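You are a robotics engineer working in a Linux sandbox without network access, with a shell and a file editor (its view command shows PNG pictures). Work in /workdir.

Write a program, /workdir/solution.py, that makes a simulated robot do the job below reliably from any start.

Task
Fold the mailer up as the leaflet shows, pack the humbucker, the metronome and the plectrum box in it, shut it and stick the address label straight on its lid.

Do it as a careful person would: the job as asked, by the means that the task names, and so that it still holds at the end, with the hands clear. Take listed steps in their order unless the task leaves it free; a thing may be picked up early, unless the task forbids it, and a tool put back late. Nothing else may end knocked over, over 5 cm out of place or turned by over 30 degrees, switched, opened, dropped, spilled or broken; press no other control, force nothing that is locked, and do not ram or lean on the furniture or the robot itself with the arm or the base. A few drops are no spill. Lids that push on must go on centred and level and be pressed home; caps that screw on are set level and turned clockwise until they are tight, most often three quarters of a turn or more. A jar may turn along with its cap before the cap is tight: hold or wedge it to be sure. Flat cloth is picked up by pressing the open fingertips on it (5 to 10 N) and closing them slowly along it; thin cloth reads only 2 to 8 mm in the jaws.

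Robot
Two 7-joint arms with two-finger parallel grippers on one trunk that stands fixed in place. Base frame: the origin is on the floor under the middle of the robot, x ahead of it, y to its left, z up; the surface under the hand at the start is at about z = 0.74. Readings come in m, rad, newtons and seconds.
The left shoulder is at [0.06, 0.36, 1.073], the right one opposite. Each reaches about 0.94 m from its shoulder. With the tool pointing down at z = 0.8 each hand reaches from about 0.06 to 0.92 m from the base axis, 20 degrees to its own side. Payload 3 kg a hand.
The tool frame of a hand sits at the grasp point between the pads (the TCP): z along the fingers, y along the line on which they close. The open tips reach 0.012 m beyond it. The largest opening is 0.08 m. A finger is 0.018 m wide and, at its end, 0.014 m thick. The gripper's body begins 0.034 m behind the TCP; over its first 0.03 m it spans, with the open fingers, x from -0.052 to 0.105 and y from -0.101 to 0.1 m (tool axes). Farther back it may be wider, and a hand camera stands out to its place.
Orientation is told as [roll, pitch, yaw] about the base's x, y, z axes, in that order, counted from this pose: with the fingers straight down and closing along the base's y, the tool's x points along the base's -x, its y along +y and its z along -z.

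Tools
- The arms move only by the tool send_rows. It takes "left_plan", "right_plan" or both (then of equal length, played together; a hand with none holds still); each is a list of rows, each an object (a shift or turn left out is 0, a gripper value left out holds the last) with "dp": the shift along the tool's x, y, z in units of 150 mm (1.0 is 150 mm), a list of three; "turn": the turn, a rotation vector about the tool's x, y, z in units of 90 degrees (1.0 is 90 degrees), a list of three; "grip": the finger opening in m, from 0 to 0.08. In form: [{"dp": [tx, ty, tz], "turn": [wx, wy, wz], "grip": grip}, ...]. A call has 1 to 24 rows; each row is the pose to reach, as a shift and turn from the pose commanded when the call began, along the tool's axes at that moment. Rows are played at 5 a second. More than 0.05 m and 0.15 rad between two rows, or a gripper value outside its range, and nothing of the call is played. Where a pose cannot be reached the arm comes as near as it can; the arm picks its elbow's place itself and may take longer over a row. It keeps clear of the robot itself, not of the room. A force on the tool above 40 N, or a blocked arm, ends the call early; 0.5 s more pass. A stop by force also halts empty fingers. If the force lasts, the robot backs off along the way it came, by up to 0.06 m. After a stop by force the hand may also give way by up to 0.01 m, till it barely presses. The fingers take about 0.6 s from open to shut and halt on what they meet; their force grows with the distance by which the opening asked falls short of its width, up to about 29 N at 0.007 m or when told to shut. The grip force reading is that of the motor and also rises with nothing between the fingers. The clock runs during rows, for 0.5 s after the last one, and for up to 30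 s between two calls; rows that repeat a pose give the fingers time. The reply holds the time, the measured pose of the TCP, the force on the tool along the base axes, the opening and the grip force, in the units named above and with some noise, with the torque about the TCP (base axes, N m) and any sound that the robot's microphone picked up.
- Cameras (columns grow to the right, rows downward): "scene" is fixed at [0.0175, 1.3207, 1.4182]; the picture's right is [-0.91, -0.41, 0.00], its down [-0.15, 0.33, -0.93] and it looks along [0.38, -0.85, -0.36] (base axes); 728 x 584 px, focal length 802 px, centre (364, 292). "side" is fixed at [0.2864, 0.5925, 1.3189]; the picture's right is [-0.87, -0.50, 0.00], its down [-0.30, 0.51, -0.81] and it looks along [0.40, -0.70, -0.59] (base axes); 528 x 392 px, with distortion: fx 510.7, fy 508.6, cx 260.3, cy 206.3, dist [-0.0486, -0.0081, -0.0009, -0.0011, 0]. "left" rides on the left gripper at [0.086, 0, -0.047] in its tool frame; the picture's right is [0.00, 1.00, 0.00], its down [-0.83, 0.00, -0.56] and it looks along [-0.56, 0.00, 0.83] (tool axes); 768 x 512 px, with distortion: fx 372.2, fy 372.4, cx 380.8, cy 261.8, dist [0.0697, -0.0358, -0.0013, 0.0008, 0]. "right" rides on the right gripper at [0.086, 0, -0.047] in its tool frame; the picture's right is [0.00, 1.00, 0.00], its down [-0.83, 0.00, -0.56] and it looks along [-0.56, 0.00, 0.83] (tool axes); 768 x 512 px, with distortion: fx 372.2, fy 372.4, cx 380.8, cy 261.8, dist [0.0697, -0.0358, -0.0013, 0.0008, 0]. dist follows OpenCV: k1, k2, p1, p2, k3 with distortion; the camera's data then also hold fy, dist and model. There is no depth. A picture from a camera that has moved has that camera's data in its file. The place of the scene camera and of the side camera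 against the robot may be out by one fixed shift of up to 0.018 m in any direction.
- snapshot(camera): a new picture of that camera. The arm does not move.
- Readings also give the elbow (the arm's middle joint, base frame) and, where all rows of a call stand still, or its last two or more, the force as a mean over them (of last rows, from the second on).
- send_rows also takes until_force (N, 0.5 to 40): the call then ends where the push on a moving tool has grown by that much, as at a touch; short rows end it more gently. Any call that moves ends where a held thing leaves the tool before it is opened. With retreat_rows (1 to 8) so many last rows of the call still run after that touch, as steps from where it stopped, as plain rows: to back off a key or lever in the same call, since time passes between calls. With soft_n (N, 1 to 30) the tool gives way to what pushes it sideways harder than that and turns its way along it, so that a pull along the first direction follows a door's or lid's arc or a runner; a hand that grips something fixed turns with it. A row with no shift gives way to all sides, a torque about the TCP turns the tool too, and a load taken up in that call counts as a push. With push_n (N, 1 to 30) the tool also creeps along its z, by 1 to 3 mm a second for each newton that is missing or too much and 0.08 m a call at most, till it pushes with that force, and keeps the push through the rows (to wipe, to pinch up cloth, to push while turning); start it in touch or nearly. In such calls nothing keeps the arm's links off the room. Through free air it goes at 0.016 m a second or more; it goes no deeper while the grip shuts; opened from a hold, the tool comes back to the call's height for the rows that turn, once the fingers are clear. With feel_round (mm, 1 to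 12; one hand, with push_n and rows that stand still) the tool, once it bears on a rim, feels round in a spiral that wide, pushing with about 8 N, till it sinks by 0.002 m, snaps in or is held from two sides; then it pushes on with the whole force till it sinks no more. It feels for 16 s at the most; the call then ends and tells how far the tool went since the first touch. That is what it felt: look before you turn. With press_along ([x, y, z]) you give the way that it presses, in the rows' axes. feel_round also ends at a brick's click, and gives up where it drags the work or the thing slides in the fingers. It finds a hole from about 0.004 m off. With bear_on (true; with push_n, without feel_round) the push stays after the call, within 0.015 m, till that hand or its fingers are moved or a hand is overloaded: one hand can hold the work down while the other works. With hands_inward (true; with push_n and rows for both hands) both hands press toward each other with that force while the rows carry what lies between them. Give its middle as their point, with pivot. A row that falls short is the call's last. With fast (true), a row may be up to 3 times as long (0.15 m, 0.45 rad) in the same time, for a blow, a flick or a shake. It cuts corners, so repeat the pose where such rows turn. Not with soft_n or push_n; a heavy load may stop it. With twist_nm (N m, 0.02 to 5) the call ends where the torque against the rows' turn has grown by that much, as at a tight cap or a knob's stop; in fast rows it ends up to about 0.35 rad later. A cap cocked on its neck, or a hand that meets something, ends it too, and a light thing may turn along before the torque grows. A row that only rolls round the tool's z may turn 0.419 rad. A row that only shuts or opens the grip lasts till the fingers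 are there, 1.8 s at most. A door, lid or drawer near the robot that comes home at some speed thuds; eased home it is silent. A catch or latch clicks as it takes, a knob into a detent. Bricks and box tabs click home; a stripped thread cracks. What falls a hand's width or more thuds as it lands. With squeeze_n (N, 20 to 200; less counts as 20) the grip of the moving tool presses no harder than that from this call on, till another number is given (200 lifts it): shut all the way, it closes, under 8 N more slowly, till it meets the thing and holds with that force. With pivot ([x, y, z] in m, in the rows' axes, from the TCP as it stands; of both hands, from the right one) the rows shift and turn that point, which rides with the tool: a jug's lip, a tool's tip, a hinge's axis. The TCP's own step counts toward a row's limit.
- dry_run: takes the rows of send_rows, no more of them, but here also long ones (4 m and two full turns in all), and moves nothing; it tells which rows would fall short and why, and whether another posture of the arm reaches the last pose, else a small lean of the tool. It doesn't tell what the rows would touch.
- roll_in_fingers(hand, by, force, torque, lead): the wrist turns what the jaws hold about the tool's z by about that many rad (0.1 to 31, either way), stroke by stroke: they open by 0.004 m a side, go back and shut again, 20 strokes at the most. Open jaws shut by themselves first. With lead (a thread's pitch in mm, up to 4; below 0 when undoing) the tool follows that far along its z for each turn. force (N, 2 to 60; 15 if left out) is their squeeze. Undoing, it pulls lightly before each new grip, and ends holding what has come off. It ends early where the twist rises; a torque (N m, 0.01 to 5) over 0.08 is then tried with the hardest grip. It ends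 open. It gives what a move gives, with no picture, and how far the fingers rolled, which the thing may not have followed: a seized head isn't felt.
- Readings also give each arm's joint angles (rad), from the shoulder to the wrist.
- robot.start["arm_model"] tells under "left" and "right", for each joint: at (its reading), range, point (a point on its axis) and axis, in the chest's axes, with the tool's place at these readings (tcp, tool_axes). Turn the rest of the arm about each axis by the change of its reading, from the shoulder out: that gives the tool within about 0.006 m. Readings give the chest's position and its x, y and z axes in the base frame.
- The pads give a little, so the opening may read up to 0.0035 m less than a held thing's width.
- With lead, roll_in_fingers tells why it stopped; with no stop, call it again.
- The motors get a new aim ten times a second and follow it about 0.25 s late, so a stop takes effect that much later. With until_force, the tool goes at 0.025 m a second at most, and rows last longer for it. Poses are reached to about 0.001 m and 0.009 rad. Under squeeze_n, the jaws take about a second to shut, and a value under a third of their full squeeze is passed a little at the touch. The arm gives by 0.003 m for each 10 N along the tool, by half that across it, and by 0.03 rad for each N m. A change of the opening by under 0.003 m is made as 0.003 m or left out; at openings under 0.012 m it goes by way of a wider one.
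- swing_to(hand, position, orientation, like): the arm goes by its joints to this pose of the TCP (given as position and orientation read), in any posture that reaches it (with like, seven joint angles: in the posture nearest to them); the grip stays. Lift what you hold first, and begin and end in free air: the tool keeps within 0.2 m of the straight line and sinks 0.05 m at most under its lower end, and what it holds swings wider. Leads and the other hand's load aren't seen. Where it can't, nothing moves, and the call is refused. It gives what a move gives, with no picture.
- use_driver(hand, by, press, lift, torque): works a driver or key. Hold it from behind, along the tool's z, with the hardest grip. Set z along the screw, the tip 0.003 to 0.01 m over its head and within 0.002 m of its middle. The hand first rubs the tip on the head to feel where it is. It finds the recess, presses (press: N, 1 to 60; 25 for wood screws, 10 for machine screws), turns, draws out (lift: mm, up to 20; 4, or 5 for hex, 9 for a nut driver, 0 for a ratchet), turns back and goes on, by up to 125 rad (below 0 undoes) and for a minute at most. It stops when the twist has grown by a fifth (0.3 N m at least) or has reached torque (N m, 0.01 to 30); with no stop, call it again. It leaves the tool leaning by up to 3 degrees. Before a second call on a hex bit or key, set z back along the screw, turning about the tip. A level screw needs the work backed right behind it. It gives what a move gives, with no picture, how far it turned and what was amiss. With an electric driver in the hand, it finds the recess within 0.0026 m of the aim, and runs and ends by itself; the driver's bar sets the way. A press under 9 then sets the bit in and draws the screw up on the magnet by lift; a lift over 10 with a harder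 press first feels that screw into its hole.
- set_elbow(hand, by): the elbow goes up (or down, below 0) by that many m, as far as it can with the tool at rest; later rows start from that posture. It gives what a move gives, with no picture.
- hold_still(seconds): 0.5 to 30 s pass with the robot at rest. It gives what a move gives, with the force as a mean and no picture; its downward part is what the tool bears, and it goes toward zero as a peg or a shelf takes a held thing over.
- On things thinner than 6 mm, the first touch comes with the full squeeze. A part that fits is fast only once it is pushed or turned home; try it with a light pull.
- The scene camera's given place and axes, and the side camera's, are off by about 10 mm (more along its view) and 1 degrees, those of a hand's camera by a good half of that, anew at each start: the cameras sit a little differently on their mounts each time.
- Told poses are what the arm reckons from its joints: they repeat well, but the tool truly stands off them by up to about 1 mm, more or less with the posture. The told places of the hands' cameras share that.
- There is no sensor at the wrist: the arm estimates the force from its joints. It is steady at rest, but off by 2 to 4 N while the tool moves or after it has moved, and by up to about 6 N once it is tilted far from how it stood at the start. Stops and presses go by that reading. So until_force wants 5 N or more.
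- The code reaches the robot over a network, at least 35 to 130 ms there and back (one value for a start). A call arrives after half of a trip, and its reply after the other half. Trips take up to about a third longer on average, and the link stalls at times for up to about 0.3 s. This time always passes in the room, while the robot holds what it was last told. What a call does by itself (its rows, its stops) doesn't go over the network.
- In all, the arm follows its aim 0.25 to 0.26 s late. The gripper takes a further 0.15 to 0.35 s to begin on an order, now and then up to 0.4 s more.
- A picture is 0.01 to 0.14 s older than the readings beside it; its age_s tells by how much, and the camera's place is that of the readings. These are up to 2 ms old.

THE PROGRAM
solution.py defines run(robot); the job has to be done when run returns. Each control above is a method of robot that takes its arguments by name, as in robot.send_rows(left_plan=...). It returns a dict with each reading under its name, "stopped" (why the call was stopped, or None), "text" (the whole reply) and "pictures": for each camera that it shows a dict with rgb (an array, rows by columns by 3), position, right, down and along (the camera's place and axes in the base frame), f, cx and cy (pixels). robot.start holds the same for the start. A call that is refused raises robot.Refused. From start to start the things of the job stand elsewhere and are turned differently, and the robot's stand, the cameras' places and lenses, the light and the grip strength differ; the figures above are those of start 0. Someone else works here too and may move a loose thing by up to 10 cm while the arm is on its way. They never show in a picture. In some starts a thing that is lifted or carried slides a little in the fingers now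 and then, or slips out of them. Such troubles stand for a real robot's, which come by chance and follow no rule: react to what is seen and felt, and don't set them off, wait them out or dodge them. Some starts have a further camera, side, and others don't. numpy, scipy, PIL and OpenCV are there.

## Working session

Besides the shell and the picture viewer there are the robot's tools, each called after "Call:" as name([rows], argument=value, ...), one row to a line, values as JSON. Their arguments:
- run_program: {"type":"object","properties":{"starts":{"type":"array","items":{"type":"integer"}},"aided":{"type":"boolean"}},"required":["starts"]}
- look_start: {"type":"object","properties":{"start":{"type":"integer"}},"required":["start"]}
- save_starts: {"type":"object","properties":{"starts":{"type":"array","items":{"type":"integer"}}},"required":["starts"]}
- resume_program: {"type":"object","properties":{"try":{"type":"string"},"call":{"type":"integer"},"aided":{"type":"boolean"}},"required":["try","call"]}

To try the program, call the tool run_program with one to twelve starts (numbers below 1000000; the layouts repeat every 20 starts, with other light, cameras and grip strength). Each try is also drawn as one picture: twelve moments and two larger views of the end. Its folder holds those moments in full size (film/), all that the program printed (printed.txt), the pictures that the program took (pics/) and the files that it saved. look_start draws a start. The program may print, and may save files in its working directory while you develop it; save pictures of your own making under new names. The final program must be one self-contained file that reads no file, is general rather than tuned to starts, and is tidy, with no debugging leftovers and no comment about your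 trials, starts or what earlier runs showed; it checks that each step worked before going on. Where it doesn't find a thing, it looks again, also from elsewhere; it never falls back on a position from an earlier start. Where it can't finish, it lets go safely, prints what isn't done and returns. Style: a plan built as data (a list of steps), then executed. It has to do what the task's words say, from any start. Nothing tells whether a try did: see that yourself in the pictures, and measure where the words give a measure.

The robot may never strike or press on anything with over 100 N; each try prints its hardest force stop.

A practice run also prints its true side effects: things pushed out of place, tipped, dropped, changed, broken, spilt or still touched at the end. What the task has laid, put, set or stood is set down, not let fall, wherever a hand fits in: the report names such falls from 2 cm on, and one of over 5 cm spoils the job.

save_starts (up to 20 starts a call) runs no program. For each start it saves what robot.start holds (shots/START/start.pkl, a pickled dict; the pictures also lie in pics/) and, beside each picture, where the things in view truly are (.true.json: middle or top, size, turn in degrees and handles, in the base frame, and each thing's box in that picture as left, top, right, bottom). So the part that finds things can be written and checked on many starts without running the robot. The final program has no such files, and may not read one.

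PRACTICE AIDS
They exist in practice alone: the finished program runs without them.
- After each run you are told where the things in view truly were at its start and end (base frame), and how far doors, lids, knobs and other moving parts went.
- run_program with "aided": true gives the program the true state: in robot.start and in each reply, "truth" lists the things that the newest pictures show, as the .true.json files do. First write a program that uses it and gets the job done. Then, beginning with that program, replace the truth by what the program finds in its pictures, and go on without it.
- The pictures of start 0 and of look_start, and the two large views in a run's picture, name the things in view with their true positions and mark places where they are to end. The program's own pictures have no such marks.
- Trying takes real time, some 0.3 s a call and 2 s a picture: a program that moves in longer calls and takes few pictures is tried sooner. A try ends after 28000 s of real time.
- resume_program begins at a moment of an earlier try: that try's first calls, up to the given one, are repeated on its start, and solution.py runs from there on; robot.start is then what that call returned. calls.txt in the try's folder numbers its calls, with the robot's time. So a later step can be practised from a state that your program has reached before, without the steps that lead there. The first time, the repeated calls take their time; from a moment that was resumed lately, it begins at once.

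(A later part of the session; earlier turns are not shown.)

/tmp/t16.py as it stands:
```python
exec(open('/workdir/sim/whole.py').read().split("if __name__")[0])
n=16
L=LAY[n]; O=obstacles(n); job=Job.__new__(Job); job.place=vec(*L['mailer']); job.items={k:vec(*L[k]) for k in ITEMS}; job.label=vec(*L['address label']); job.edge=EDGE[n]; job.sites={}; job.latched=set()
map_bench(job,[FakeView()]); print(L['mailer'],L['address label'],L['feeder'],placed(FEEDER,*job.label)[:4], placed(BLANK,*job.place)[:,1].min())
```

```bash
cd /workdir; wc -l src/*.py; cat src/h_pack.py
```

```text
  108 src/a_geometry.py
  174 src/b_arms.py
   97 src/c_model.py
  273 src/d_eyes.py
  100 src/e_job.py
  290 src/f_bench.py
  252 src/g_fold.py
  159 src/h_pack.py
  114 src/i_label.py
   53 src/j_plan.py
   79 src/x_dev.py
   10 src/x_survey.py
 1709 total
# ---------------------------------------------------------------- packing

def in_box(box, u, v, z, grip=None):
    return box.at((u, v, z), -90, grip=grip)


def spread(arms, box):
    """Push the items on both sides outward, to make room for the fingers between them."""
    arms.go("left", in_box(box, 0, -30, 130, 0), in_box(box, 0, -30, 90), in_box(box, 0, -3, 40), in_box(box, 0, -3, 13))
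    arms.go("left", *[in_box(box, 0, -3, 13, grip) for grip in (12, 22, 30, 35, 39, 39, 33)])
    arms.go("left", in_box(box, 0, -3, 40), in_box(box, 0, -30, 90))


def pack(job, name, u):
    """Carry an item low to the mailer, lift it over the side wall and set it down at u."""
    arms, box = job.arms, job.box()
    arms.travel("left", in_box(box, -200, -30, 200))
    if not u:
        spread(arms, box)
    arms.go("left", in_box(box, -260, -30, 200), step=45)
    pick(job, name, 8.5)
    lifted = arms.aim["left"]
    _, v, z = box.local(lifted.p)
    way = [lifted, lifted._replace(p=box.point(-260, v, z)), in_box(box, -260, -30, 36), in_box(box, -170, -30, 36),
           in_box(box, -150, -30, 79), in_box(box, u, -30, 79), in_box(box, u, -5, 72)]
    for pose in way[1:]:
        arms.go("left", pose)
        if not holds(job, name):
            raise Trouble(f"the {name} slipped out of the fingers")
    arms.go("left", in_box(box, u, -5, 12.2), step=5, until_force=8)
    if box.local(arms.aim["left"].p)[2] > TIP + 22:
        arms.go("left", *way[::-1])
        put_down(job, name, lifted)
        raise Trouble(f"the {name} does not go in")
    arms.grip("left", arms.opening("left") + 6)
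    arms.go("left", in_box(box, u, -5, 30), in_box(box, u, -30, 79))
    job.items[name] = vec(*box.point(u, 3.5, 0)[:2], box.yaw + 90)
    if lies_at(job.views_from({"left": in_box(box, 0, -50, 170, 80)}), name, job.items[name]):
        job.packed.add(name)


# ---------------------------------------------------------------- wings, tuck flap and lid

LID_BACK = -6                   # pressed down through a lid that leans back, the box cannot rock backwards


def with_lid(box, pose, lid):
    """A pose at the upright lid, turned along with it as it shuts by that angle."""
    return swivel(pose, box.point(0, 51.5, TOP - 1.3), box.axes[:, 0], lid)


def on_tuck_flap(end, lid, grip=None, back=0, down=0):
    return with_lid(end, end.at((4, 51.5, 172 - down), 180, 28, 180, grip=grip, back=back), lid)


def behind_wing(end, angle, gap=0, out=33, height=57):
    stance = (-68, 62, -24)
    normal = vec(*unit(90 - angle), 0)
    x, y, z = end.at((0, 0, 0), *stance).R.T @ end.axes @ (normal * (end.side, 1, 1))
    finger = 9 * abs(x) + 14 * abs(y) + max(18 * z, 0)
    point = vec(*((87, 51.5) + out * unit(-angle)), TOP - HINGE + height)
    return with_lid(end, end.at(point + normal * (HINGE + gap + finger), *stance, grip=0), LID_BACK)


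def fold_wing(job, side):
    """One hand holds the lid by its tuck flap and presses the box down; the other folds the wing."""
    arms, end, lid = job.arms, job.box(side), job.angles["lid"]
    low = on_tuck_flap(end, LID_BACK, down=4)
    arms.go(end.hand, station(end), step=45)
    arms.swing(end.other, on_tuck_flap(end, lid, 50, 80), "lean out")
    arms.go(end.other, on_tuck_flap(end, lid))
    arms.pinch(end.other, "the tuck flap")
    arms.go(end.other, on_tuck_flap(end, lid / 2), on_tuck_flap(end, LID_BACK), step=8)
    arms.go(end.other, low, step=2)
    arms.go(end.other, *[low] * 8, push_n=20, bear_on=True, press_along=(-low.R[2]).tolist())
    arms.swing(end.hand, end.at((190, 70, 170), -68, 62, -24, grip=0), "lean out")
    arms.go(end.hand, behind_wing(end, 0, 12, 45, 90), behind_wing(end, 0, 12),
            *[behind_wing(end, a) for a in np.linspace(7, 152, 16)])
    arms.wait(6)
    arms.go(end.hand, *[behind_wing(end, a) for a in (134, 116, 98, 80)], behind_wing(end, 80, 20),
            behind_wing(end, 80, 50, height=120))
    arms.swing(end.hand, station(end))
    arms.go(end.other, *[on_tuck_flap(end, LID_BACK, 30, down=-12)] * 3)
    arms.sync(end.other)
    arms.go(end.other, on_tuck_flap(end, 2, 40, 10, -12), on_tuck_flap(end, 2, 40, 80))
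    arms.swing(end.other, station(end.seen_from(-side)))
    job.angles.update({end.hand + " lid wing": 84, "lid": 4})


def on_lid(lid, length, out=0):
    """The point (v, z) that far along the lid and off its middle plane, the lid shut by that angle."""
    return (51.5, TOP - 1.3) + length * unit(90 + lid) + out * unit(lid)


def on_tuck(lid, tuck, length, out=0):
    return on_lid(lid, 99.7) + length * unit(90 + lid + tuck) + out * unit(lid + tuck)


def fork(box, point, lean, grip, finger=0, u=0):
    """Closing across the lid. Finger 1 aims the pad of the rear finger, -1 that of the front one."""
    return box.at((u, *point), 0, lean, -90, y=-finger * grip / 2, grip=grip)


def ridge(box, lid, tuck, on_flap, on_top, gap):
    """One fingertip on the tuck flap and the other on the lid."""
    front, rear = on_tuck(lid, tuck, on_flap, HINGE), on_lid(lid, on_top, HINGE + gap)
    return fork(box, front, bearing(rear - front), np.linalg.norm(rear - front), -1)


def fold_tuck_flap(arms, box, lid):
    """Turn the flap forward in a pinch, then press its edge down."""
    def on_edge(tuck, up):
        return fork(box, on_tuck(1, tuck, 46) + (0, HINGE + up + 14 * max(0, math.tan(math.radians(tuck - 90)))), 0, 0)

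    arms.go("right", fork(box, (0, 260), 0, 50, u=190), *[fork(box, on_tuck(lid, 0, up), lid, 50) for up in (86, 4)], step=45)
    arms.pinch("right", "the tuck flap")
    arms.go("right", *[fork(box, on_tuck(min(a / 2, 9), a, 2) - (0, 2.5), a + min(a / 2, 9), 0) for a in np.linspace(0, 51, 8)])
    arms.wait(2)
    arms.go("right", *[fork(box, on_tuck(lid, a, 2) - (0, 1), a + lid, 0) for a, lid in ((38, 6), (26, 2.5))])
    arms.go("right", *[fork(box, on_tuck(2, 28, 4), 30, 30)] * 3, fork(box, on_tuck(2, 28, 62), 30, 30))
    arms.go("right", on_edge(27, 15), on_edge(27, 15))
    arms.go("right", on_edge(27, -4), step=4)
    for angles in (np.linspace(27, 50, 7), np.linspace(50, 100, 7)):
        arms.go("right", *[on_edge(a, -np.interp(a, (27, 90), (5, 1))) for a in angles[1:]])
    arms.go("right", on_edge(80, 0), on_edge(60, 0), on_edge(50, 10), fork(box, (66, 200), 0, 80, 1))


# Tucking in: the angles of lid and flap, the fingertips' places on flap and lid, and the rear one's gap.
TUCKING = [(52, 56, 29, 86, 0), (52, 80, 29, 76, 3), (53, 100, 29, 68, 4), (55, 118, 29, 64, 4),
           (60, 118, 29, 64, 4), (66, 117, 29, 64, 4), (70, 115, 28, 66, 3), (73, 110, 25, 68, 0),
           (77, 100, 20, 70, 0), (80, 85, 15, 72, 0)]


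def shut_lid(job):
    arms, box = job.arms, job.box()

    def on_wall(z):
        return box.at((-95.5 - 0.7 * max(z - 4, 0), 0, TOP + z), 0, 76, 180, x=-9, grip=68)

    arms.go("left", box.at((-260, 0, 230), 0), step=45)
    arms.swing("left", box.at((-230, 0, 200), 0, 76, 180, grip=68), "lean out")
    bear(arms, "left", on_wall, 22, 50)
    if job.angles.get("tuck flap", 0) < 40:
        fold_tuck_flap(arms, box, job.angles["lid"])
    arms.go("right", fork(box, (66, 146), 0, 80, 1))
    arms.go("right", *[fork(box, on_lid(a, 88, HINGE), -a / 2, 80, 1) for a in np.linspace(0, 52, 7)])
    arms.go("right", *[fork(box, on_lid(52, 88, HINGE), -26, 42, 1)] * 3)
    for row in TUCKING:
        arms.go("right", ridge(box, *row), step=6)
    for lid, length, lean in ((82, 73, 6), (88, 76, 0), (91, 80, 0)):
        arms.go("right", fork(box, on_lid(lid, length, HINGE), lean, 60, 1), step=5)
    arms.wait(5)
    arms.go("right", fork(box, (-28, 70), 0, 60, 1), fork(box, (-28, 130), 0, 60, 1), step=10)
    unbear(arms, "left", on_wall, 60)
    arms.go("left", box.at((-230, 0, 200), 0, 76, 180))
    arms.swing("left", station(job.box(-1)))
    job.angles.update({"back wall": 90, "lid": 90, "tuck flap": 90, "left lid wing": 90, "right lid wing": 90})
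```

```bash
cd /workdir; cat src/b_arms.py; cat sim/t16.py
```

```text
# ---------------------------------------------------------------- arms

# Arm postures: joint angles of an arm that points straight ahead with its hand unturned.
POSTURES = {
    "upright": (0.3, 0.4, -0.3, 2.3, 0.0, 0.8, 0.0),
    "lean back": (-0.6, 0.4, 0.6, 2.6, -1.9, 0.55, 1.9),
    "lean in": (0.0, 0.4, 0.0, 2.5, -1.6, 0.6, 1.6),
    "lean out": (0.9, 0.5, -0.7, 2.4, 1.7, 0.4, -1.7),
}
SHOULDER = vec(60, -360, 1073)


def split(R, hand):
    """An orientation as a lean vector and a heading within the wrist's range, in rad."""
    up = -R[:, 2]
    axis = vec(-up[1], up[0], 0)
    size = np.linalg.norm(axis)
    lean = axis * math.atan2(size, up[2]) / max(size, 1e-9)
    level = cv2.Rodrigues(-lean)[0] @ R @ DOWN
    side = 1 if hand == "right" else -1
    heading = (side * math.atan2(level[1, 0], level[0, 0]) + 2.2) % (2 * math.pi) - 2.2
    return np.append(lean, side * heading)


def join(parts):
    return cv2.Rodrigues(parts[:3])[0] @ spin(math.degrees(parts[3])) @ DOWN


def skeleton(model, angles):
    """The tool's pose and the places of the joints, in the chest's frame (m), at these joint angles."""
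    R, shift, joints = np.eye(3), np.zeros(3), []
    for at, point, axis, angle in zip(model["at"], model["point"], model["axis"], angles):
        joints.append(R @ point + shift)
        Q = turn(R @ axis, math.degrees(angle - at))
        R, shift = Q @ R, Q @ (shift - joints[-1]) + joints[-1]
    return Pose(R @ model["tcp"] + shift, R @ np.transpose(model["tool_axes"])), np.array(joints)


class Arms:
    """Moves the hands through poses given in the base frame."""

    def __init__(self, robot):
        self.robot, self.reading, self.clicks = robot, robot.start, 0
        self.aim = {hand: self.pose(hand) for hand in HANDS}

    def call(self, control, **arguments):
        try:
            reply = getattr(self.robot, control)(**arguments)
        except self.robot.Refused as refusal:
            raise Trouble(f"{control} was refused: {refusal}") from None
        if "left_position" in reply:
            self.reading = reply
        self.clicks += "click" in reply["text"]
        return reply

    def pose(self, hand):
        R = Rotation.from_euler("xyz", self.reading[hand + "_orientation"]).as_matrix()
        return Pose(vec(*self.reading[hand + "_position"]) * 1000, R @ DOWN)

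    def force(self, hand):
        return vec(*self.reading[hand + "_ft_force"])

    def opening(self, hand):
        return self.reading[hand + "_gripper_width"] * 1000

    def sync(self, hand):
        self.aim[hand] = self.pose(hand)

    def wait(self, seconds):
        self.call("hold_still", seconds=seconds)

    def rows(self, paths, step):
        """Cut the paths into rows of equal number that the arms can play."""
        rows = {hand: [] for hand in paths}
        last = {hand: self.aim[hand] for hand in paths}
        for i in range(max(map(len, paths.values()))):
            goal = {hand: path[min(i, len(path) - 1)] for hand, path in paths.items()}
            start = {hand: split(last[hand].R, hand) for hand in paths}
            change = {hand: split(goal[hand].R, hand) - start[hand] for hand in paths}
            count = math.ceil(max(
                max(np.linalg.norm(goal[hand].p - last[hand].p) / step,
                    np.linalg.norm(change[hand]) / 0.12,
                    np.linalg.norm(rotvec(last[hand].R.T @ goal[hand].R)) / 0.12)
                for hand in paths) - 1e-6)
            for t in np.linspace(0, 1, max(count, 1) + 1)[1:]:
                for hand in paths:
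                    p = last[hand].p + (goal[hand].p - last[hand].p) * t
                    rows[hand].append(Pose(p, join(start[hand] + change[hand] * t), goal[hand].grip))
            last = goal
        return rows

    def plan(self, hand, poses):
        p, R, _ = self.aim[hand]
        plan = []
        for pose in poses:
            row = {"dp": (R.T @ (pose.p - p) / 150).tolist(),
                   "turn": (rotvec(R.T @ pose.R) / (math.pi / 2)).tolist()}
            if pose.grip is not None:
                row["grip"] = float(np.clip(pose.grip, 0, 80)) / 1000
            plan.append(row)
        return plan

    def both(self, paths, step=30, **options):
        """Play a path for each hand named. Tells whether a touch that was asked for ended it."""
        rows = self.rows(paths, step)
        while any(rows.values()):
            plans = {hand + "_plan": self.plan(hand, poses[:24]) for hand, poses in rows.items()}
            reply = self.call("send_rows", **plans, **options)
            stopped = reply["stopped"] or ""
            if "left the tool" in stopped:
                done = int(re.search(r"row (\d+)", reply["text"]).group(1)) - 1
                count = len(next(iter(rows.values())))
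                rows = {hand: rows.get(hand, [self.aim[hand]] * count)[done:] for hand in HANDS}
                for hand in HANDS:
                    self.sync(hand)
                rows = self.rows(rows, step)
                continue
            for hand, poses in rows.items():
                self.aim[hand] = poses[:24][-1]._replace(grip=None)
                del poses[:24]
            if stopped or "out of reach" in reply["text"]:
                for hand in paths:
                    self.sync(hand)
                if "as much as was asked" in stopped:
                    return True
                raise Trouble(stopped or "a pose is out of reach")
        return False

    def go(self, hand, *poses, **options):
        return self.both({hand: poses}, **options)

    def grip(self, hand, opening):
        self.go(hand, self.aim[hand]._replace(grip=opening))

    def pinch(self, hand, card):
        self.grip(hand, 0)
        if not 1.2 < self.opening(hand) < 5:
            raise Trouble(card + " is not in the fingers")

    def joints_for(self, hand, pose, posture):
        """Joint angles like the posture's that reach the pose, off their limits and with the elbow kept in."""
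        model, side = self.robot.start["arm_model"][hand], 1 if hand == "right" else -1
        low, high = np.transpose(model["range"])
        azimuth = math.radians(bearing(pose.p[:2] * (1, side) - SHOULDER[:2]))
        like = POSTURES[posture] + vec(azimuth, 0, 0, 0, 0, 0, azimuth - side * split(pose.R, hand)[3])

        def misfit(angles):
            tool, joints = skeleton(model, angles)
            return np.hstack([300 * (tool.p - (pose.p - (0, 0, SHOULDER[2])) / 1000), 100 * rotvec(tool.R @ pose.R.T),
                              2 * np.maximum(0.35 - np.minimum(angles - low, high - angles), 0),
                              30 * np.maximum(-0.39 - side * joints[2:4, 1], 0), 0.3 * (angles - like)])

        return least_squares(misfit, np.clip(like, low + 0.1, high - 0.1), bounds=(low, high), max_nfev=40).x

    def swing(self, hand, pose, posture="upright"):
        """Go to a pose in free air by the joints, to end in the posture named."""
        like = self.joints_for(hand, pose, posture)
        self.call("swing_to", hand=hand, position=(pose.p / 1000).tolist(), like=like.tolist(),
                  orientation=Rotation.from_matrix(pose.R @ DOWN).as_euler("xyz").tolist())
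        self.wait(0.5)
        self.sync(hand)
        self.go(hand, pose)

    def travel(self, hand, pose):
        """Go to a pose high over the bench. Rows let the elbow wander, so wide turns are swung."""
        if np.linalg.norm(rotvec(self.aim[hand].R.T @ pose.R)) < 0.5:
            self.go(hand, pose, step=45)
            off = self.reading[hand + "_joint angles"] - self.joints_for(hand, pose, "upright")
            if self.reading[hand + "_elbow"][1] > -0.4 and np.abs(off).max() < 0.8:
                return
        self.swing(hand, pose)


"""wings, lid in the replica from a packed box"""
import sys; exec(open('/workdir/sim/whole.py').read().split("if __name__")[0])
n=int(sys.argv[1]); LAY[n]=dict(LAY[n],mailer=(max(510,EDGE[n]+70),60,-90),**{k:(800,300+60*i,0) for i,k in enumerate(ITEMS)})
R=lsim.Robot; rest={k:90 for k in PANELS}; rest.update({'lid':7,'tuck flap':0,'left lid wing':0,'right lid wing':0,'floor':0})
class Closed(R):
    def __init__(s,*a,**k): R.__init__(s,*a,rest=rest,**k)
lsim.Robot=Closed; world(n); lsim.Robot=R
job=Job(r); job.place=vec(*LAY[n]['mailer']); job.label=vec(*LAY[n]['address label']); job.angles={k:v for k,v in rest.items() if v}; job.edge=EDGE[n]
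for side in(-1,1): job.arms.swing(job.box(side).hand,station(job.box(side)))
play(job,11,13)
```

```bash
cd /workdir; cat src/a_geometry.py src/c_model.py src/e_job.py src/j_plan.py src/x_dev.py
```

```text
"""Fold a roll-end mailer, pack three things in it, shut it and label it.

Lengths are in mm and angles in degrees, except where they go to or come from the robot.
The mailer's frame has its origin under the middle of its floor: u runs along the front wall
(to the right, seen from the front), v towards the lid and z up.
"""
import itertools
import math
import re
from collections import namedtuple
from contextlib import suppress

import cv2
import numpy as np
from scipy.optimize import least_squares
from scipy.spatial.transform import Rotation

HANDS = ("left", "right")
TABLE_Z = 740.0
TIP = 12.0                      # how far the fingertips reach beyond the TCP
DOWN = np.diag([-1.0, 1.0, -1.0])

Pose = namedtuple("Pose", "p R grip", defaults=(None,))


class Trouble(Exception):
    """A step did not go as it should."""


# ---------------------------------------------------------------- geometry

def vec(*values):
    return np.array(values, float)


def unit(angle):
    return vec(math.cos(math.radians(angle)), math.sin(math.radians(angle)))


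def bearing(d):
    return math.degrees(math.atan2(d[1], d[0]))


def wrap(angle, period=360):
    return (angle + period / 2) % period - period / 2


def turn(axis, angle=1.0):
    """Rotation by angle about axis, whose length scales the angle."""
    return cv2.Rodrigues(np.asarray(axis, float) * math.radians(angle))[0]


def spin(angle):
    return turn((0, 0, 1), angle)


def rotvec(R):
    return Rotation.from_matrix(R).as_rotvec()


def blend(table, x):
    """Interpolate the columns of a table at the value x of its first one."""
    table = np.array(table, float)
    return [np.interp(x, table[:, 0], column) for column in table[:, 1:].T]


def swivel(pose, centre, axis, angle):
    Q = turn(axis, angle)
    return Pose(centre + Q @ (pose.p - centre), Q @ pose.R, pose.grip)


def raised(pose, height):
    return pose._replace(p=pose.p + vec(0, 0, height))


class Frame:
    """A place on the table. With side -1 it is mirrored: u then counts to the left."""

    def __init__(self, x, y, yaw, side=1):
        self.x, self.y, self.yaw, self.side = x, y, yaw, side
        self.origin, self.axes = vec(x, y, TABLE_Z), spin(yaw)
        self.hand, self.other = HANDS[::-side]

    def seen_from(self, side):
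        return Frame(self.x, self.y, self.yaw, side)

    def point(self, u, v, z):
        return self.origin + self.axes @ vec(self.side * u, v, z)

    def local(self, p):
        return (np.asarray(p) - self.origin) @ self.axes * (self.side, 1, 1)

    def at(self, point, camera, lean=0, to=0, x=0, y=0, back=0, grip=None):
        """The pose that puts a point of the fingertips' plane (x, y in the tool) on point.

        The camera's side of the hand faces the bearing camera, the hand leans by lean towards
        the bearing to, and it is drawn back along its fingers by back.
        """
        if self.side < 0:
            camera, to = 180 - camera, 180 - to
        R = self.axes @ turn((*unit(to + 90), 0), lean) @ spin(camera + 180) @ DOWN
        return Pose(self.point(*point) - R @ vec(x, self.side * y, TIP + back), R, grip)


def robot_frame(side):
    """The robot's own place, as a frame: u counts out to that side and v ahead."""
    return Frame(0, 0, -90, side)

# ---------------------------------------------------------------- the things of the job

CARD = 2.8                      # thickness of the card
HINGE = CARD / 2                # height of the creases in the flat blank
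TOP = 55.6                      # height of the folded box
# For each item: its length and width, the colour that tells it, how far that colour spreads round its
# middle, and the block that shows against the table (the humbucker's sides mirror the table).
Item = namedtuple("Item", "length width colour mark shown")
ITEMS = {
    "humbucker": Item(84, 38, "silver", (36, 8), (68.5, 37, 17, 18)),
    "metronome": Item(64, 40, "green", (8, 8), (62.5, 39, 0, 16)),
    "plectrum box": Item(50, 38, "red", (42, 30), (50, 38, 0, 17)),
}
LABEL = (80, 60)
FEEDER_TOP = 76.0


def oblong(u0, u1, v0, v1):
    return [(u0, v0), (u1, v0), (u1, v1), (u0, v1)]


def prism(outline, z0, z1):
    return np.array([(u, v, z) for z in (z0, z1) for u, v in outline], float)


def mailer_panels():
    """For each panel of the blank: its parent, a point on its crease, the crease's axis, its corners."""
    tuck = [(82, 204.1)] + [tuple((60, 228.3) + 22 * unit(a)) for a in range(0, 91, 15)]
    ear = [(95, 55), (138, 55), (142.2, 59), (142.2, 86.9), (117.5, 101.3), (95, 102.6)]
    wing = [(87, 106), (97, 110), (107, 116.5), (117.5, 128), (124.5, 139), (130, 150), (130, 182.2), (87, 197.5)]
    panels = {
        "floor": (None, (0, 51.5), (-1, 0), oblong(-98.3, 98.3, -51.5, 51.5)),
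        "front wall": ("floor", (0, -51.5), (-1, 0), oblong(-95, 95, -104.5, -51.5)),
        "back wall": ("floor", (0, 51.5), (1, 0), oblong(-95, 95, 51.5, 104.4)),
        "lid": ("back wall", (0, 104.4), (1, 0), oblong(-87, 87, 104.4, 204.1)),
        "tuck flap": ("lid", (0, 204.1), (1, 0), tuck + [(-u, v) for u, v in tuck]),
    }
    for side, hand in zip((-1, 1), HANDS):
        for name, parent, crease, outline in (
                ("front ear", "front wall", 95, [(u, -v) for u, v in ear]),
                ("back ear", "back wall", 95, ear),
                ("lid wing", "lid", 87, wing),
                ("outer wall", "floor", 98.3, oblong(98.3, 151.1, -52.8, 52.8)),
                ("wall top", hand + " outer wall", 151.1, oblong(151.1, 158, -48.7, 48.7)),
                ("inner wall", hand + " wall top", 158, [(158, -48.7), (209, -45.4), (209, 45.4), (158, 48.7)])):
            panels[f"{hand} {name}"] = (parent, (side * crease, 0), (0, -side), [(side * u, v) for u, v in outline])
    return {name: (parent, vec(*point, HINGE), vec(*axis, 0), prism(outline, 0, CARD))
            for name, (parent, point, axis, outline) in panels.items()}


PANELS = mailer_panels()
SPRINGY = ("floor", "front wall", "back wall", "lid", "tuck flap", "left lid wing", "right lid wing")


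def folded(angles):
    """The mailer's panels as solids in its own frame, with its creases at these angles."""
    moves, solids = {None: (np.eye(3), np.zeros(3))}, []
    for name, (parent, point, axis, corners) in PANELS.items():
        R, shift = moves[parent]
        Q = turn(axis, angles.get(name, 0))
        R, shift = moves[name] = R @ Q, shift + R @ (point - Q @ point)
        solids.append(corners @ R.T + shift)
    return solids


def block(length, width, z0, z1):
    return prism(oblong(-length / 2, length / 2, -width / 2, width / 2), z0, z1)


def morph(mask, operation, size):
    return cv2.morphologyEx(np.uint8(mask), operation, np.ones((size, size), np.uint8)) > 0


def fringe(solids, margin, z=0, count=40):
    """Points at height z round the solids' footprint, that far outside it (inside, below 0)."""
    canvas = np.zeros((800, 800), np.uint8)
    for solid in solids:
        cv2.fillConvexPoly(canvas, cv2.convexHull(np.int32(solid[:, :2] + 400.5)), 1)
    canvas = np.uint8(morph(canvas, cv2.MORPH_CLOSE, 7))
    disc = cv2.getStructuringElement(cv2.MORPH_ELLIPSE, (2 * abs(margin) + 1,) * 2)
    canvas = (cv2.dilate if margin > 0 else cv2.erode)(canvas, disc)
    line = max(cv2.findContours(canvas, cv2.RETR_EXTERNAL, cv2.CHAIN_APPROX_NONE)[0], key=len)[:, 0] - 400
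    return np.insert(line[np.linspace(0, len(line), count, endpoint=False).astype(int)] * 1.0, 2, z, 1)


def placed(points, x, y, yaw):
    return points @ spin(yaw).T + (x, y, TABLE_Z)


def mailer_at(place, angles):
    return [placed(solid, *place) for solid in folded(angles)]


FEEDER = prism(oblong(-62, 62, -8, 112), 0, FEEDER_TOP)           # in the frame of the label that it holds out
HAND = fringe([block(64, 202, 0, 0), prism(oblong(-52, 105, -20, 20), 0, 0)], 1, count=60)   # seen from above


# ---------------------------------------------------------------- the state of the job

class Room:
    """A map of how far each spot of the bench is from anything in the way."""

    CELL = 4
    SPOTS = np.insert(np.mgrid[100:1000:CELL, -700:700:CELL], 2, TABLE_Z, 0).transpose(1, 2, 0).astype(float)

    def __init__(self, blocked):
        self.blocked = blocked
        outside, inside = (cv2.distanceTransform(np.uint8(mask), cv2.DIST_L2, 5) for mask in (~blocked, blocked))
        self.distance = (outside - inside) * self.CELL

    @classmethod
    def cells(cls, points):
        return (points - cls.SPOTS[0, 0])[..., 1::-1] / cls.CELL

    @classmethod
    def under(cls, solids):
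        mask = np.zeros(cls.SPOTS.shape[:2], np.uint8)
        for solid in solids:
            cv2.fillConvexPoly(mask, cv2.convexHull(np.int32(cls.cells(solid) + 0.5)), 1)
        return mask > 0

    def with_(self, solids):
        return Room(self.blocked | self.under(solids))

    def crowding(self, points, places, margin):
        """For each place of a shape, how deep its points come into the margin round what is in the way."""
        x, y, yaw = vec(*places).T[..., None]
        spots = (points[:, 0] + 1j * points[:, 1]) * np.exp(1j * np.radians(yaw)) + x + 1j * y
        spots = np.dstack([spots.real, spots.imag, 0 * spots.real])
        return np.maximum(margin - sample(self.distance, self.cells(spots)), 0).max(1)


class Job:
    """The robot and what it knows of the bench."""

    def __init__(self, robot):
        self.arms = Arms(robot)
        self.cameras = {}
        self.place, self.angles = None, {}      # of the mailer
        self.items, self.label = {}, None       # where they were last seen
        self.edge, self.sites = None, {}
        self.room = self.bulky = None           # all that is in the way, and the bulky part of it
        self.latched, self.packed, self.labelled = set(), set(), False

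    def box(self, side=1):
        return Frame(*self.place, side)

    def view(self, hand):
        picture = self.arms.call("snapshot", camera=hand)["pictures"][hand]
        if hand not in self.cameras:
            self.cameras[hand] = Camera(picture)
        return View(self.cameras[hand], picture, self.arms.opening(hand))

    def views_from(self, poses):
        for hand, pose in poses.items():
            self.arms.travel(hand, pose)
        self.arms.wait(0.5)
        return [self.view(hand) for hand in poses]

    def look(self, *changed):
        """Find the mailer from both ends: as expected, with other angles at the creases changed, or moved."""
        views = []
        for ahead, height, enough in ((0, 230, 0.8), (-70, 300, 0.77), (60, 340, 0.68)):
            ends = [Frame(*self.place[:2], -90, side) for side in (-1, 1)]
            views += self.views_from({end.hand: station(end, ahead, height) for end in ends})
            fits = [fit_mailer(views, self.place, self.angles, changed)]
            if fits[0][2] < 0.86:
                for place in (fits[0][0], find_mailer(views, self.place, (126, 126, 45), self.angles)):
                    fits.append(fit_mailer(views, place, find_angles(views, place, self.angles, changed), changed))
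            place, angles, share = max(fits, key=lambda fit: fit[2])
            if share > enough:
                self.place, self.angles = place, angles
                return
        raise Trouble("the mailer does not look as it should")

    def back_off(self):
        """Let go gently and take both hands up and away, as far as each will go."""
        arms = self.arms
        for hand in HANDS:
            with suppress(Trouble):
                arms.sync(hand)
                pose = arms.aim[hand]
                back = pose._replace(p=pose.p - 60 * pose.R[:, 2])
                arms.go(hand, raised(pose, 3)._replace(grip=arms.opening(hand) + 20))
                arms.go(hand, raised(back, 10), raised(back, max(1000 - back.p[2], 10)), step=15)
        for side in (-1, 1, -1):
            with suppress(Trouble):
                arms.swing(robot_frame(side).hand, robot_frame(side).at((240, 480, 290), -90, grip=80))


def station(end, ahead=0, height=230):
    """Where a hand waits and looks, beside its end of the mailer."""
    pose = end.at((200, ahead, height), 0, grip=80)
    pose.p[0] = max(pose.p[0], 450)
    return pose


# ---------------------------------------------------------------- the plan

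# What the step is for, how it is done, the creases that it changes, and how to tell that it worked.
Step = namedtuple("Step", "aim action arguments creases done")


def stands(crease, angle):
    return lambda job: job.angles.get(crease, 0) >= angle


PLAN = [
    Step("find the things", survey, (), None, lambda job: bool(job.sites)),
    Step("make room", make_room, (), None, room_is_made),
    Step("lay out the blank", lay_out_blank, (), None, blank_is_laid_out),
    Step("raise the back wall", raise_back_wall, (), ["back wall"], stands("back wall", 22)),
    Step("fold the front wall", fold_front_wall, (), ["floor", "front wall"], stands("front wall", 68)),
    Step("fold the back wall", fold_back_wall, (), ["back wall"], stands("back wall", 70)),
    Step("fold and lock the left end", fold_end, (-1,), side_wall("left"), lambda job: -1 in job.latched),
    Step("fold and lock the right end", fold_end, (1,), side_wall("right"), lambda job: 1 in job.latched),
    Step("pack the metronome", pack, ("metronome", -41), ["lid"], lambda job: "metronome" in job.packed),
    Step("pack the plectrum box", pack, ("plectrum box", 41), ["lid"], lambda job: "plectrum box" in job.packed),
    Step("pack the humbucker", pack, ("humbucker", 0), ["lid"], lambda job: "humbucker" in job.packed),
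    Step("fold the lid's left wing", fold_wing, (-1,), ["lid", "left lid wing"], stands("left lid wing", 70)),
    Step("fold the lid's right wing", fold_wing, (1,), ["lid", "right lid wing"], stands("right lid wing", 70)),
    Step("shut the lid", shut_lid, (), ["lid", "tuck flap"], stands("lid", 84)),
    Step("lay the label on the lid", stick_label, (), None, lambda job: find_label_on_lid(job) is not None),
    Step("press the label on straight", press_label, (), None, lambda job: job.labelled),
]


def carry_out(job, step):
    """Try a step up to three times. Tells whether it worked."""
    for _ in range(3):
        try:
            step.action(job, *step.arguments)
        except Trouble as trouble:
            print(f"Trouble while trying to {step.aim}: {trouble}")
            job.back_off()
        if step.creases is not None:
            job.look(*step.creases)
        if step.done(job):
            return True
    return False


def run(robot):
    job, steps = Job(robot), list(PLAN)
    try:
        while steps and carry_out(job, steps[0]):
            del steps[0]
    except Trouble as trouble:
        print("Giving up:", trouble)
    print("Not done: " + ", ".join(step.aim for step in steps) if steps else "The mailer is packed, shut and labelled.")

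# ================= development hooks
import pickle, time, os, traceback
np.set_printoptions(precision=1, suppress=True, linewidth=200)
CANDIDATES = [("063_start1", 10), ("063_start5", 5)]   # (folder, step)
RESUME = None
LAST = 99
TRUTH = {}; CALLS = [0]; LOG = []
_call = Arms.call
def call(self, control, **a):
    CALLS[0] += 1
    reply = _call(self, control, **a)
    for t in reply.get("truth") or []: TRUTH[t["name"]] = t
    note = reply["stopped"] or ""
    if "click" in reply["text"] or "thud" in reply["text"]: note += " " + re.search(r"heard.*", reply["text"]).group(0)
    if "out of reach" in reply["text"]: note += " " + " / ".join(l for l in reply["text"].split("\n") if "reach" in l)[:400]
    who = "/".join(f.name for f in traceback.extract_stack()[:-1] if f.name not in ("_run_module_as_main", "_run_code", "both", "go", "run", "carry_out", "<module>", "<lambda>"))[-60:]
    if note and "as much as" not in note: print(f"   [{CALLS[0]}] {who}: {note}")
    r = self.reading
    with open("trace.txt", "a") as f:
        f.write(f"{CALLS[0]} {control} {who} t={r['time']} " + " ".join(f"{h[0].upper()} p{vec(*r[h+'_position'])*1000} F{vec(*r[h+'_ft_force'])} w{r[h+'_gripper_width']*1000:.1f} q{np.round(r[h+'_joint angles'],2).tolist()}" for h in HANDS) + f" {note}\n")
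    return reply
Arms.call = call
def tp(name):
    t = TRUTH.get(name); return None if t is None else vec(t["centre"][0]*1000, t["centre"][1]*1000, t.get("yaw", 0))
short = lambda k: "".join(w[0] for w in k.split())
def report(job):
    if job.place is None: return
    m = tp("mailer"); s = f"   mailer {job.place}" + (f" err {job.place - m}" if m is not None else "")
    s += " " + " ".join(f"{short(k)}{v:.0f}/{TRUTH.get('mailer ' + k, {}).get('now', float('nan')):.0f}" for k, v in job.angles.items())
    print(s + " | " + " ".join(f"{short(k[7:])}/{t['now']:.0f}" for k, t in TRUTH.items() if k[:7] == "mailer " and k[7:] not in job.angles and t.get("now", 0) > 3))
def report_items(job):
    print("   " + " ".join(f"{k[:4]} {p} true {tp(k)}" for k, p in [*job.items.items(), ("address label", job.label)]))
_label_in_hand = label_in_hand
def label_in_hand(job, spot):
    try: out = _label_in_hand(job, spot); print("   label in hand", out, "meant", vec(spot.x, spot.y, spot.yaw)); return out
    finally: print("   true label", {k: v for k, v in TRUTH.get("address label", {}).items() if k in ("centre", "yaw", "tilt", "foot_top_z")})
_find_label_on_lid = find_label_on_lid
def find_label_on_lid(job):
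    out = _find_label_on_lid(job); print("   label on lid", out, {k: v for k, v in TRUTH.get("address label", {}).items() if k in ("centre", "yaw", "tilt", "foot_top_z")}); return out
_fit_mailer = fit_mailer
def fit_mailer(*a):
    out = _fit_mailer(*a); print(f"   share {out[2]:.2f}") if out[2] < .86 else 0; return out
_carry_out = carry_out
def carry_out(job, step):
    i = next(i for i, s in enumerate(PLAN) if s is step)
    if RESUME and i < RESUME[1] or i > LAST: return i <= LAST
    if RESUME and i == RESUME[1]:
        state, CALLS[0] = pickle.load(open(f"/workdir/runs/{RESUME[0]}/state{i}.pkl", "rb"))
        for k, v in state.items():
            if k == "cameras": v = {h: Camera.__new__(Camera) for h in v}; [v[h].__dict__.update(state[k][h]) for h in v]
            if k in ("room", "bulky") and v is not None: v = Room(v)
            setattr(job, k, v)
        CALLS[0] += 1
        if RESUME == ("063_start1", 10): job.packed.discard("humbucker"); job.items["humbucker"] = vec(589.8, 349.7, 15.7)
    state = {k: v for k, v in job.__dict__.items() if k != "arms"}
    state.update(cameras={h: c.__dict__ for h, c in job.cameras.items()}, room=job.room and job.room.blocked, bulky=job.bulky and job.bulky.blocked)
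    pickle.dump((state, CALLS[0]), open(f"state{i}.pkl", "wb"))
    print(f"== {i} {step.aim} (call {CALLS[0]}, t {job.arms.reading['time']:.0f})")
    try:
        return _carry_out(job, step)
    finally:
        report(job)
        if step.action in (survey, make_room, pack, stick_label, press_label): report_items(job)
        if step.action is survey: print("   edge", job.edge, job.sites, [c.error for c in job.cameras.values()])
_run = run
def run(robot):
    global RESUME
    if robot.start["time"] > 1:
        def off(c):
            n = pickle.load(open(f"/workdir/runs/{c[0]}/state{c[1]}.pkl", "rb"))[1]
            line = next(l for l in open(f"/workdir/runs/{c[0]}/trace.txt") if l.startswith(f"{n} "))
            return abs(float(re.search(r"t=([\d.]+)", line).group(1)) - robot.start["time"])
        RESUME = min(CANDIDATES, key=off); print("resuming", RESUME, off(RESUME))
        model = pickle.load(open("/workdir/shots/1/start.pkl", "rb"))["arm_model"]
        fresh = robot.hold_still(seconds=0.5); robot.start.update(fresh, arm_model=model)
    try: _run(robot)
    except Exception: print(traceback.format_exc())
    print(" " * 3000)
```

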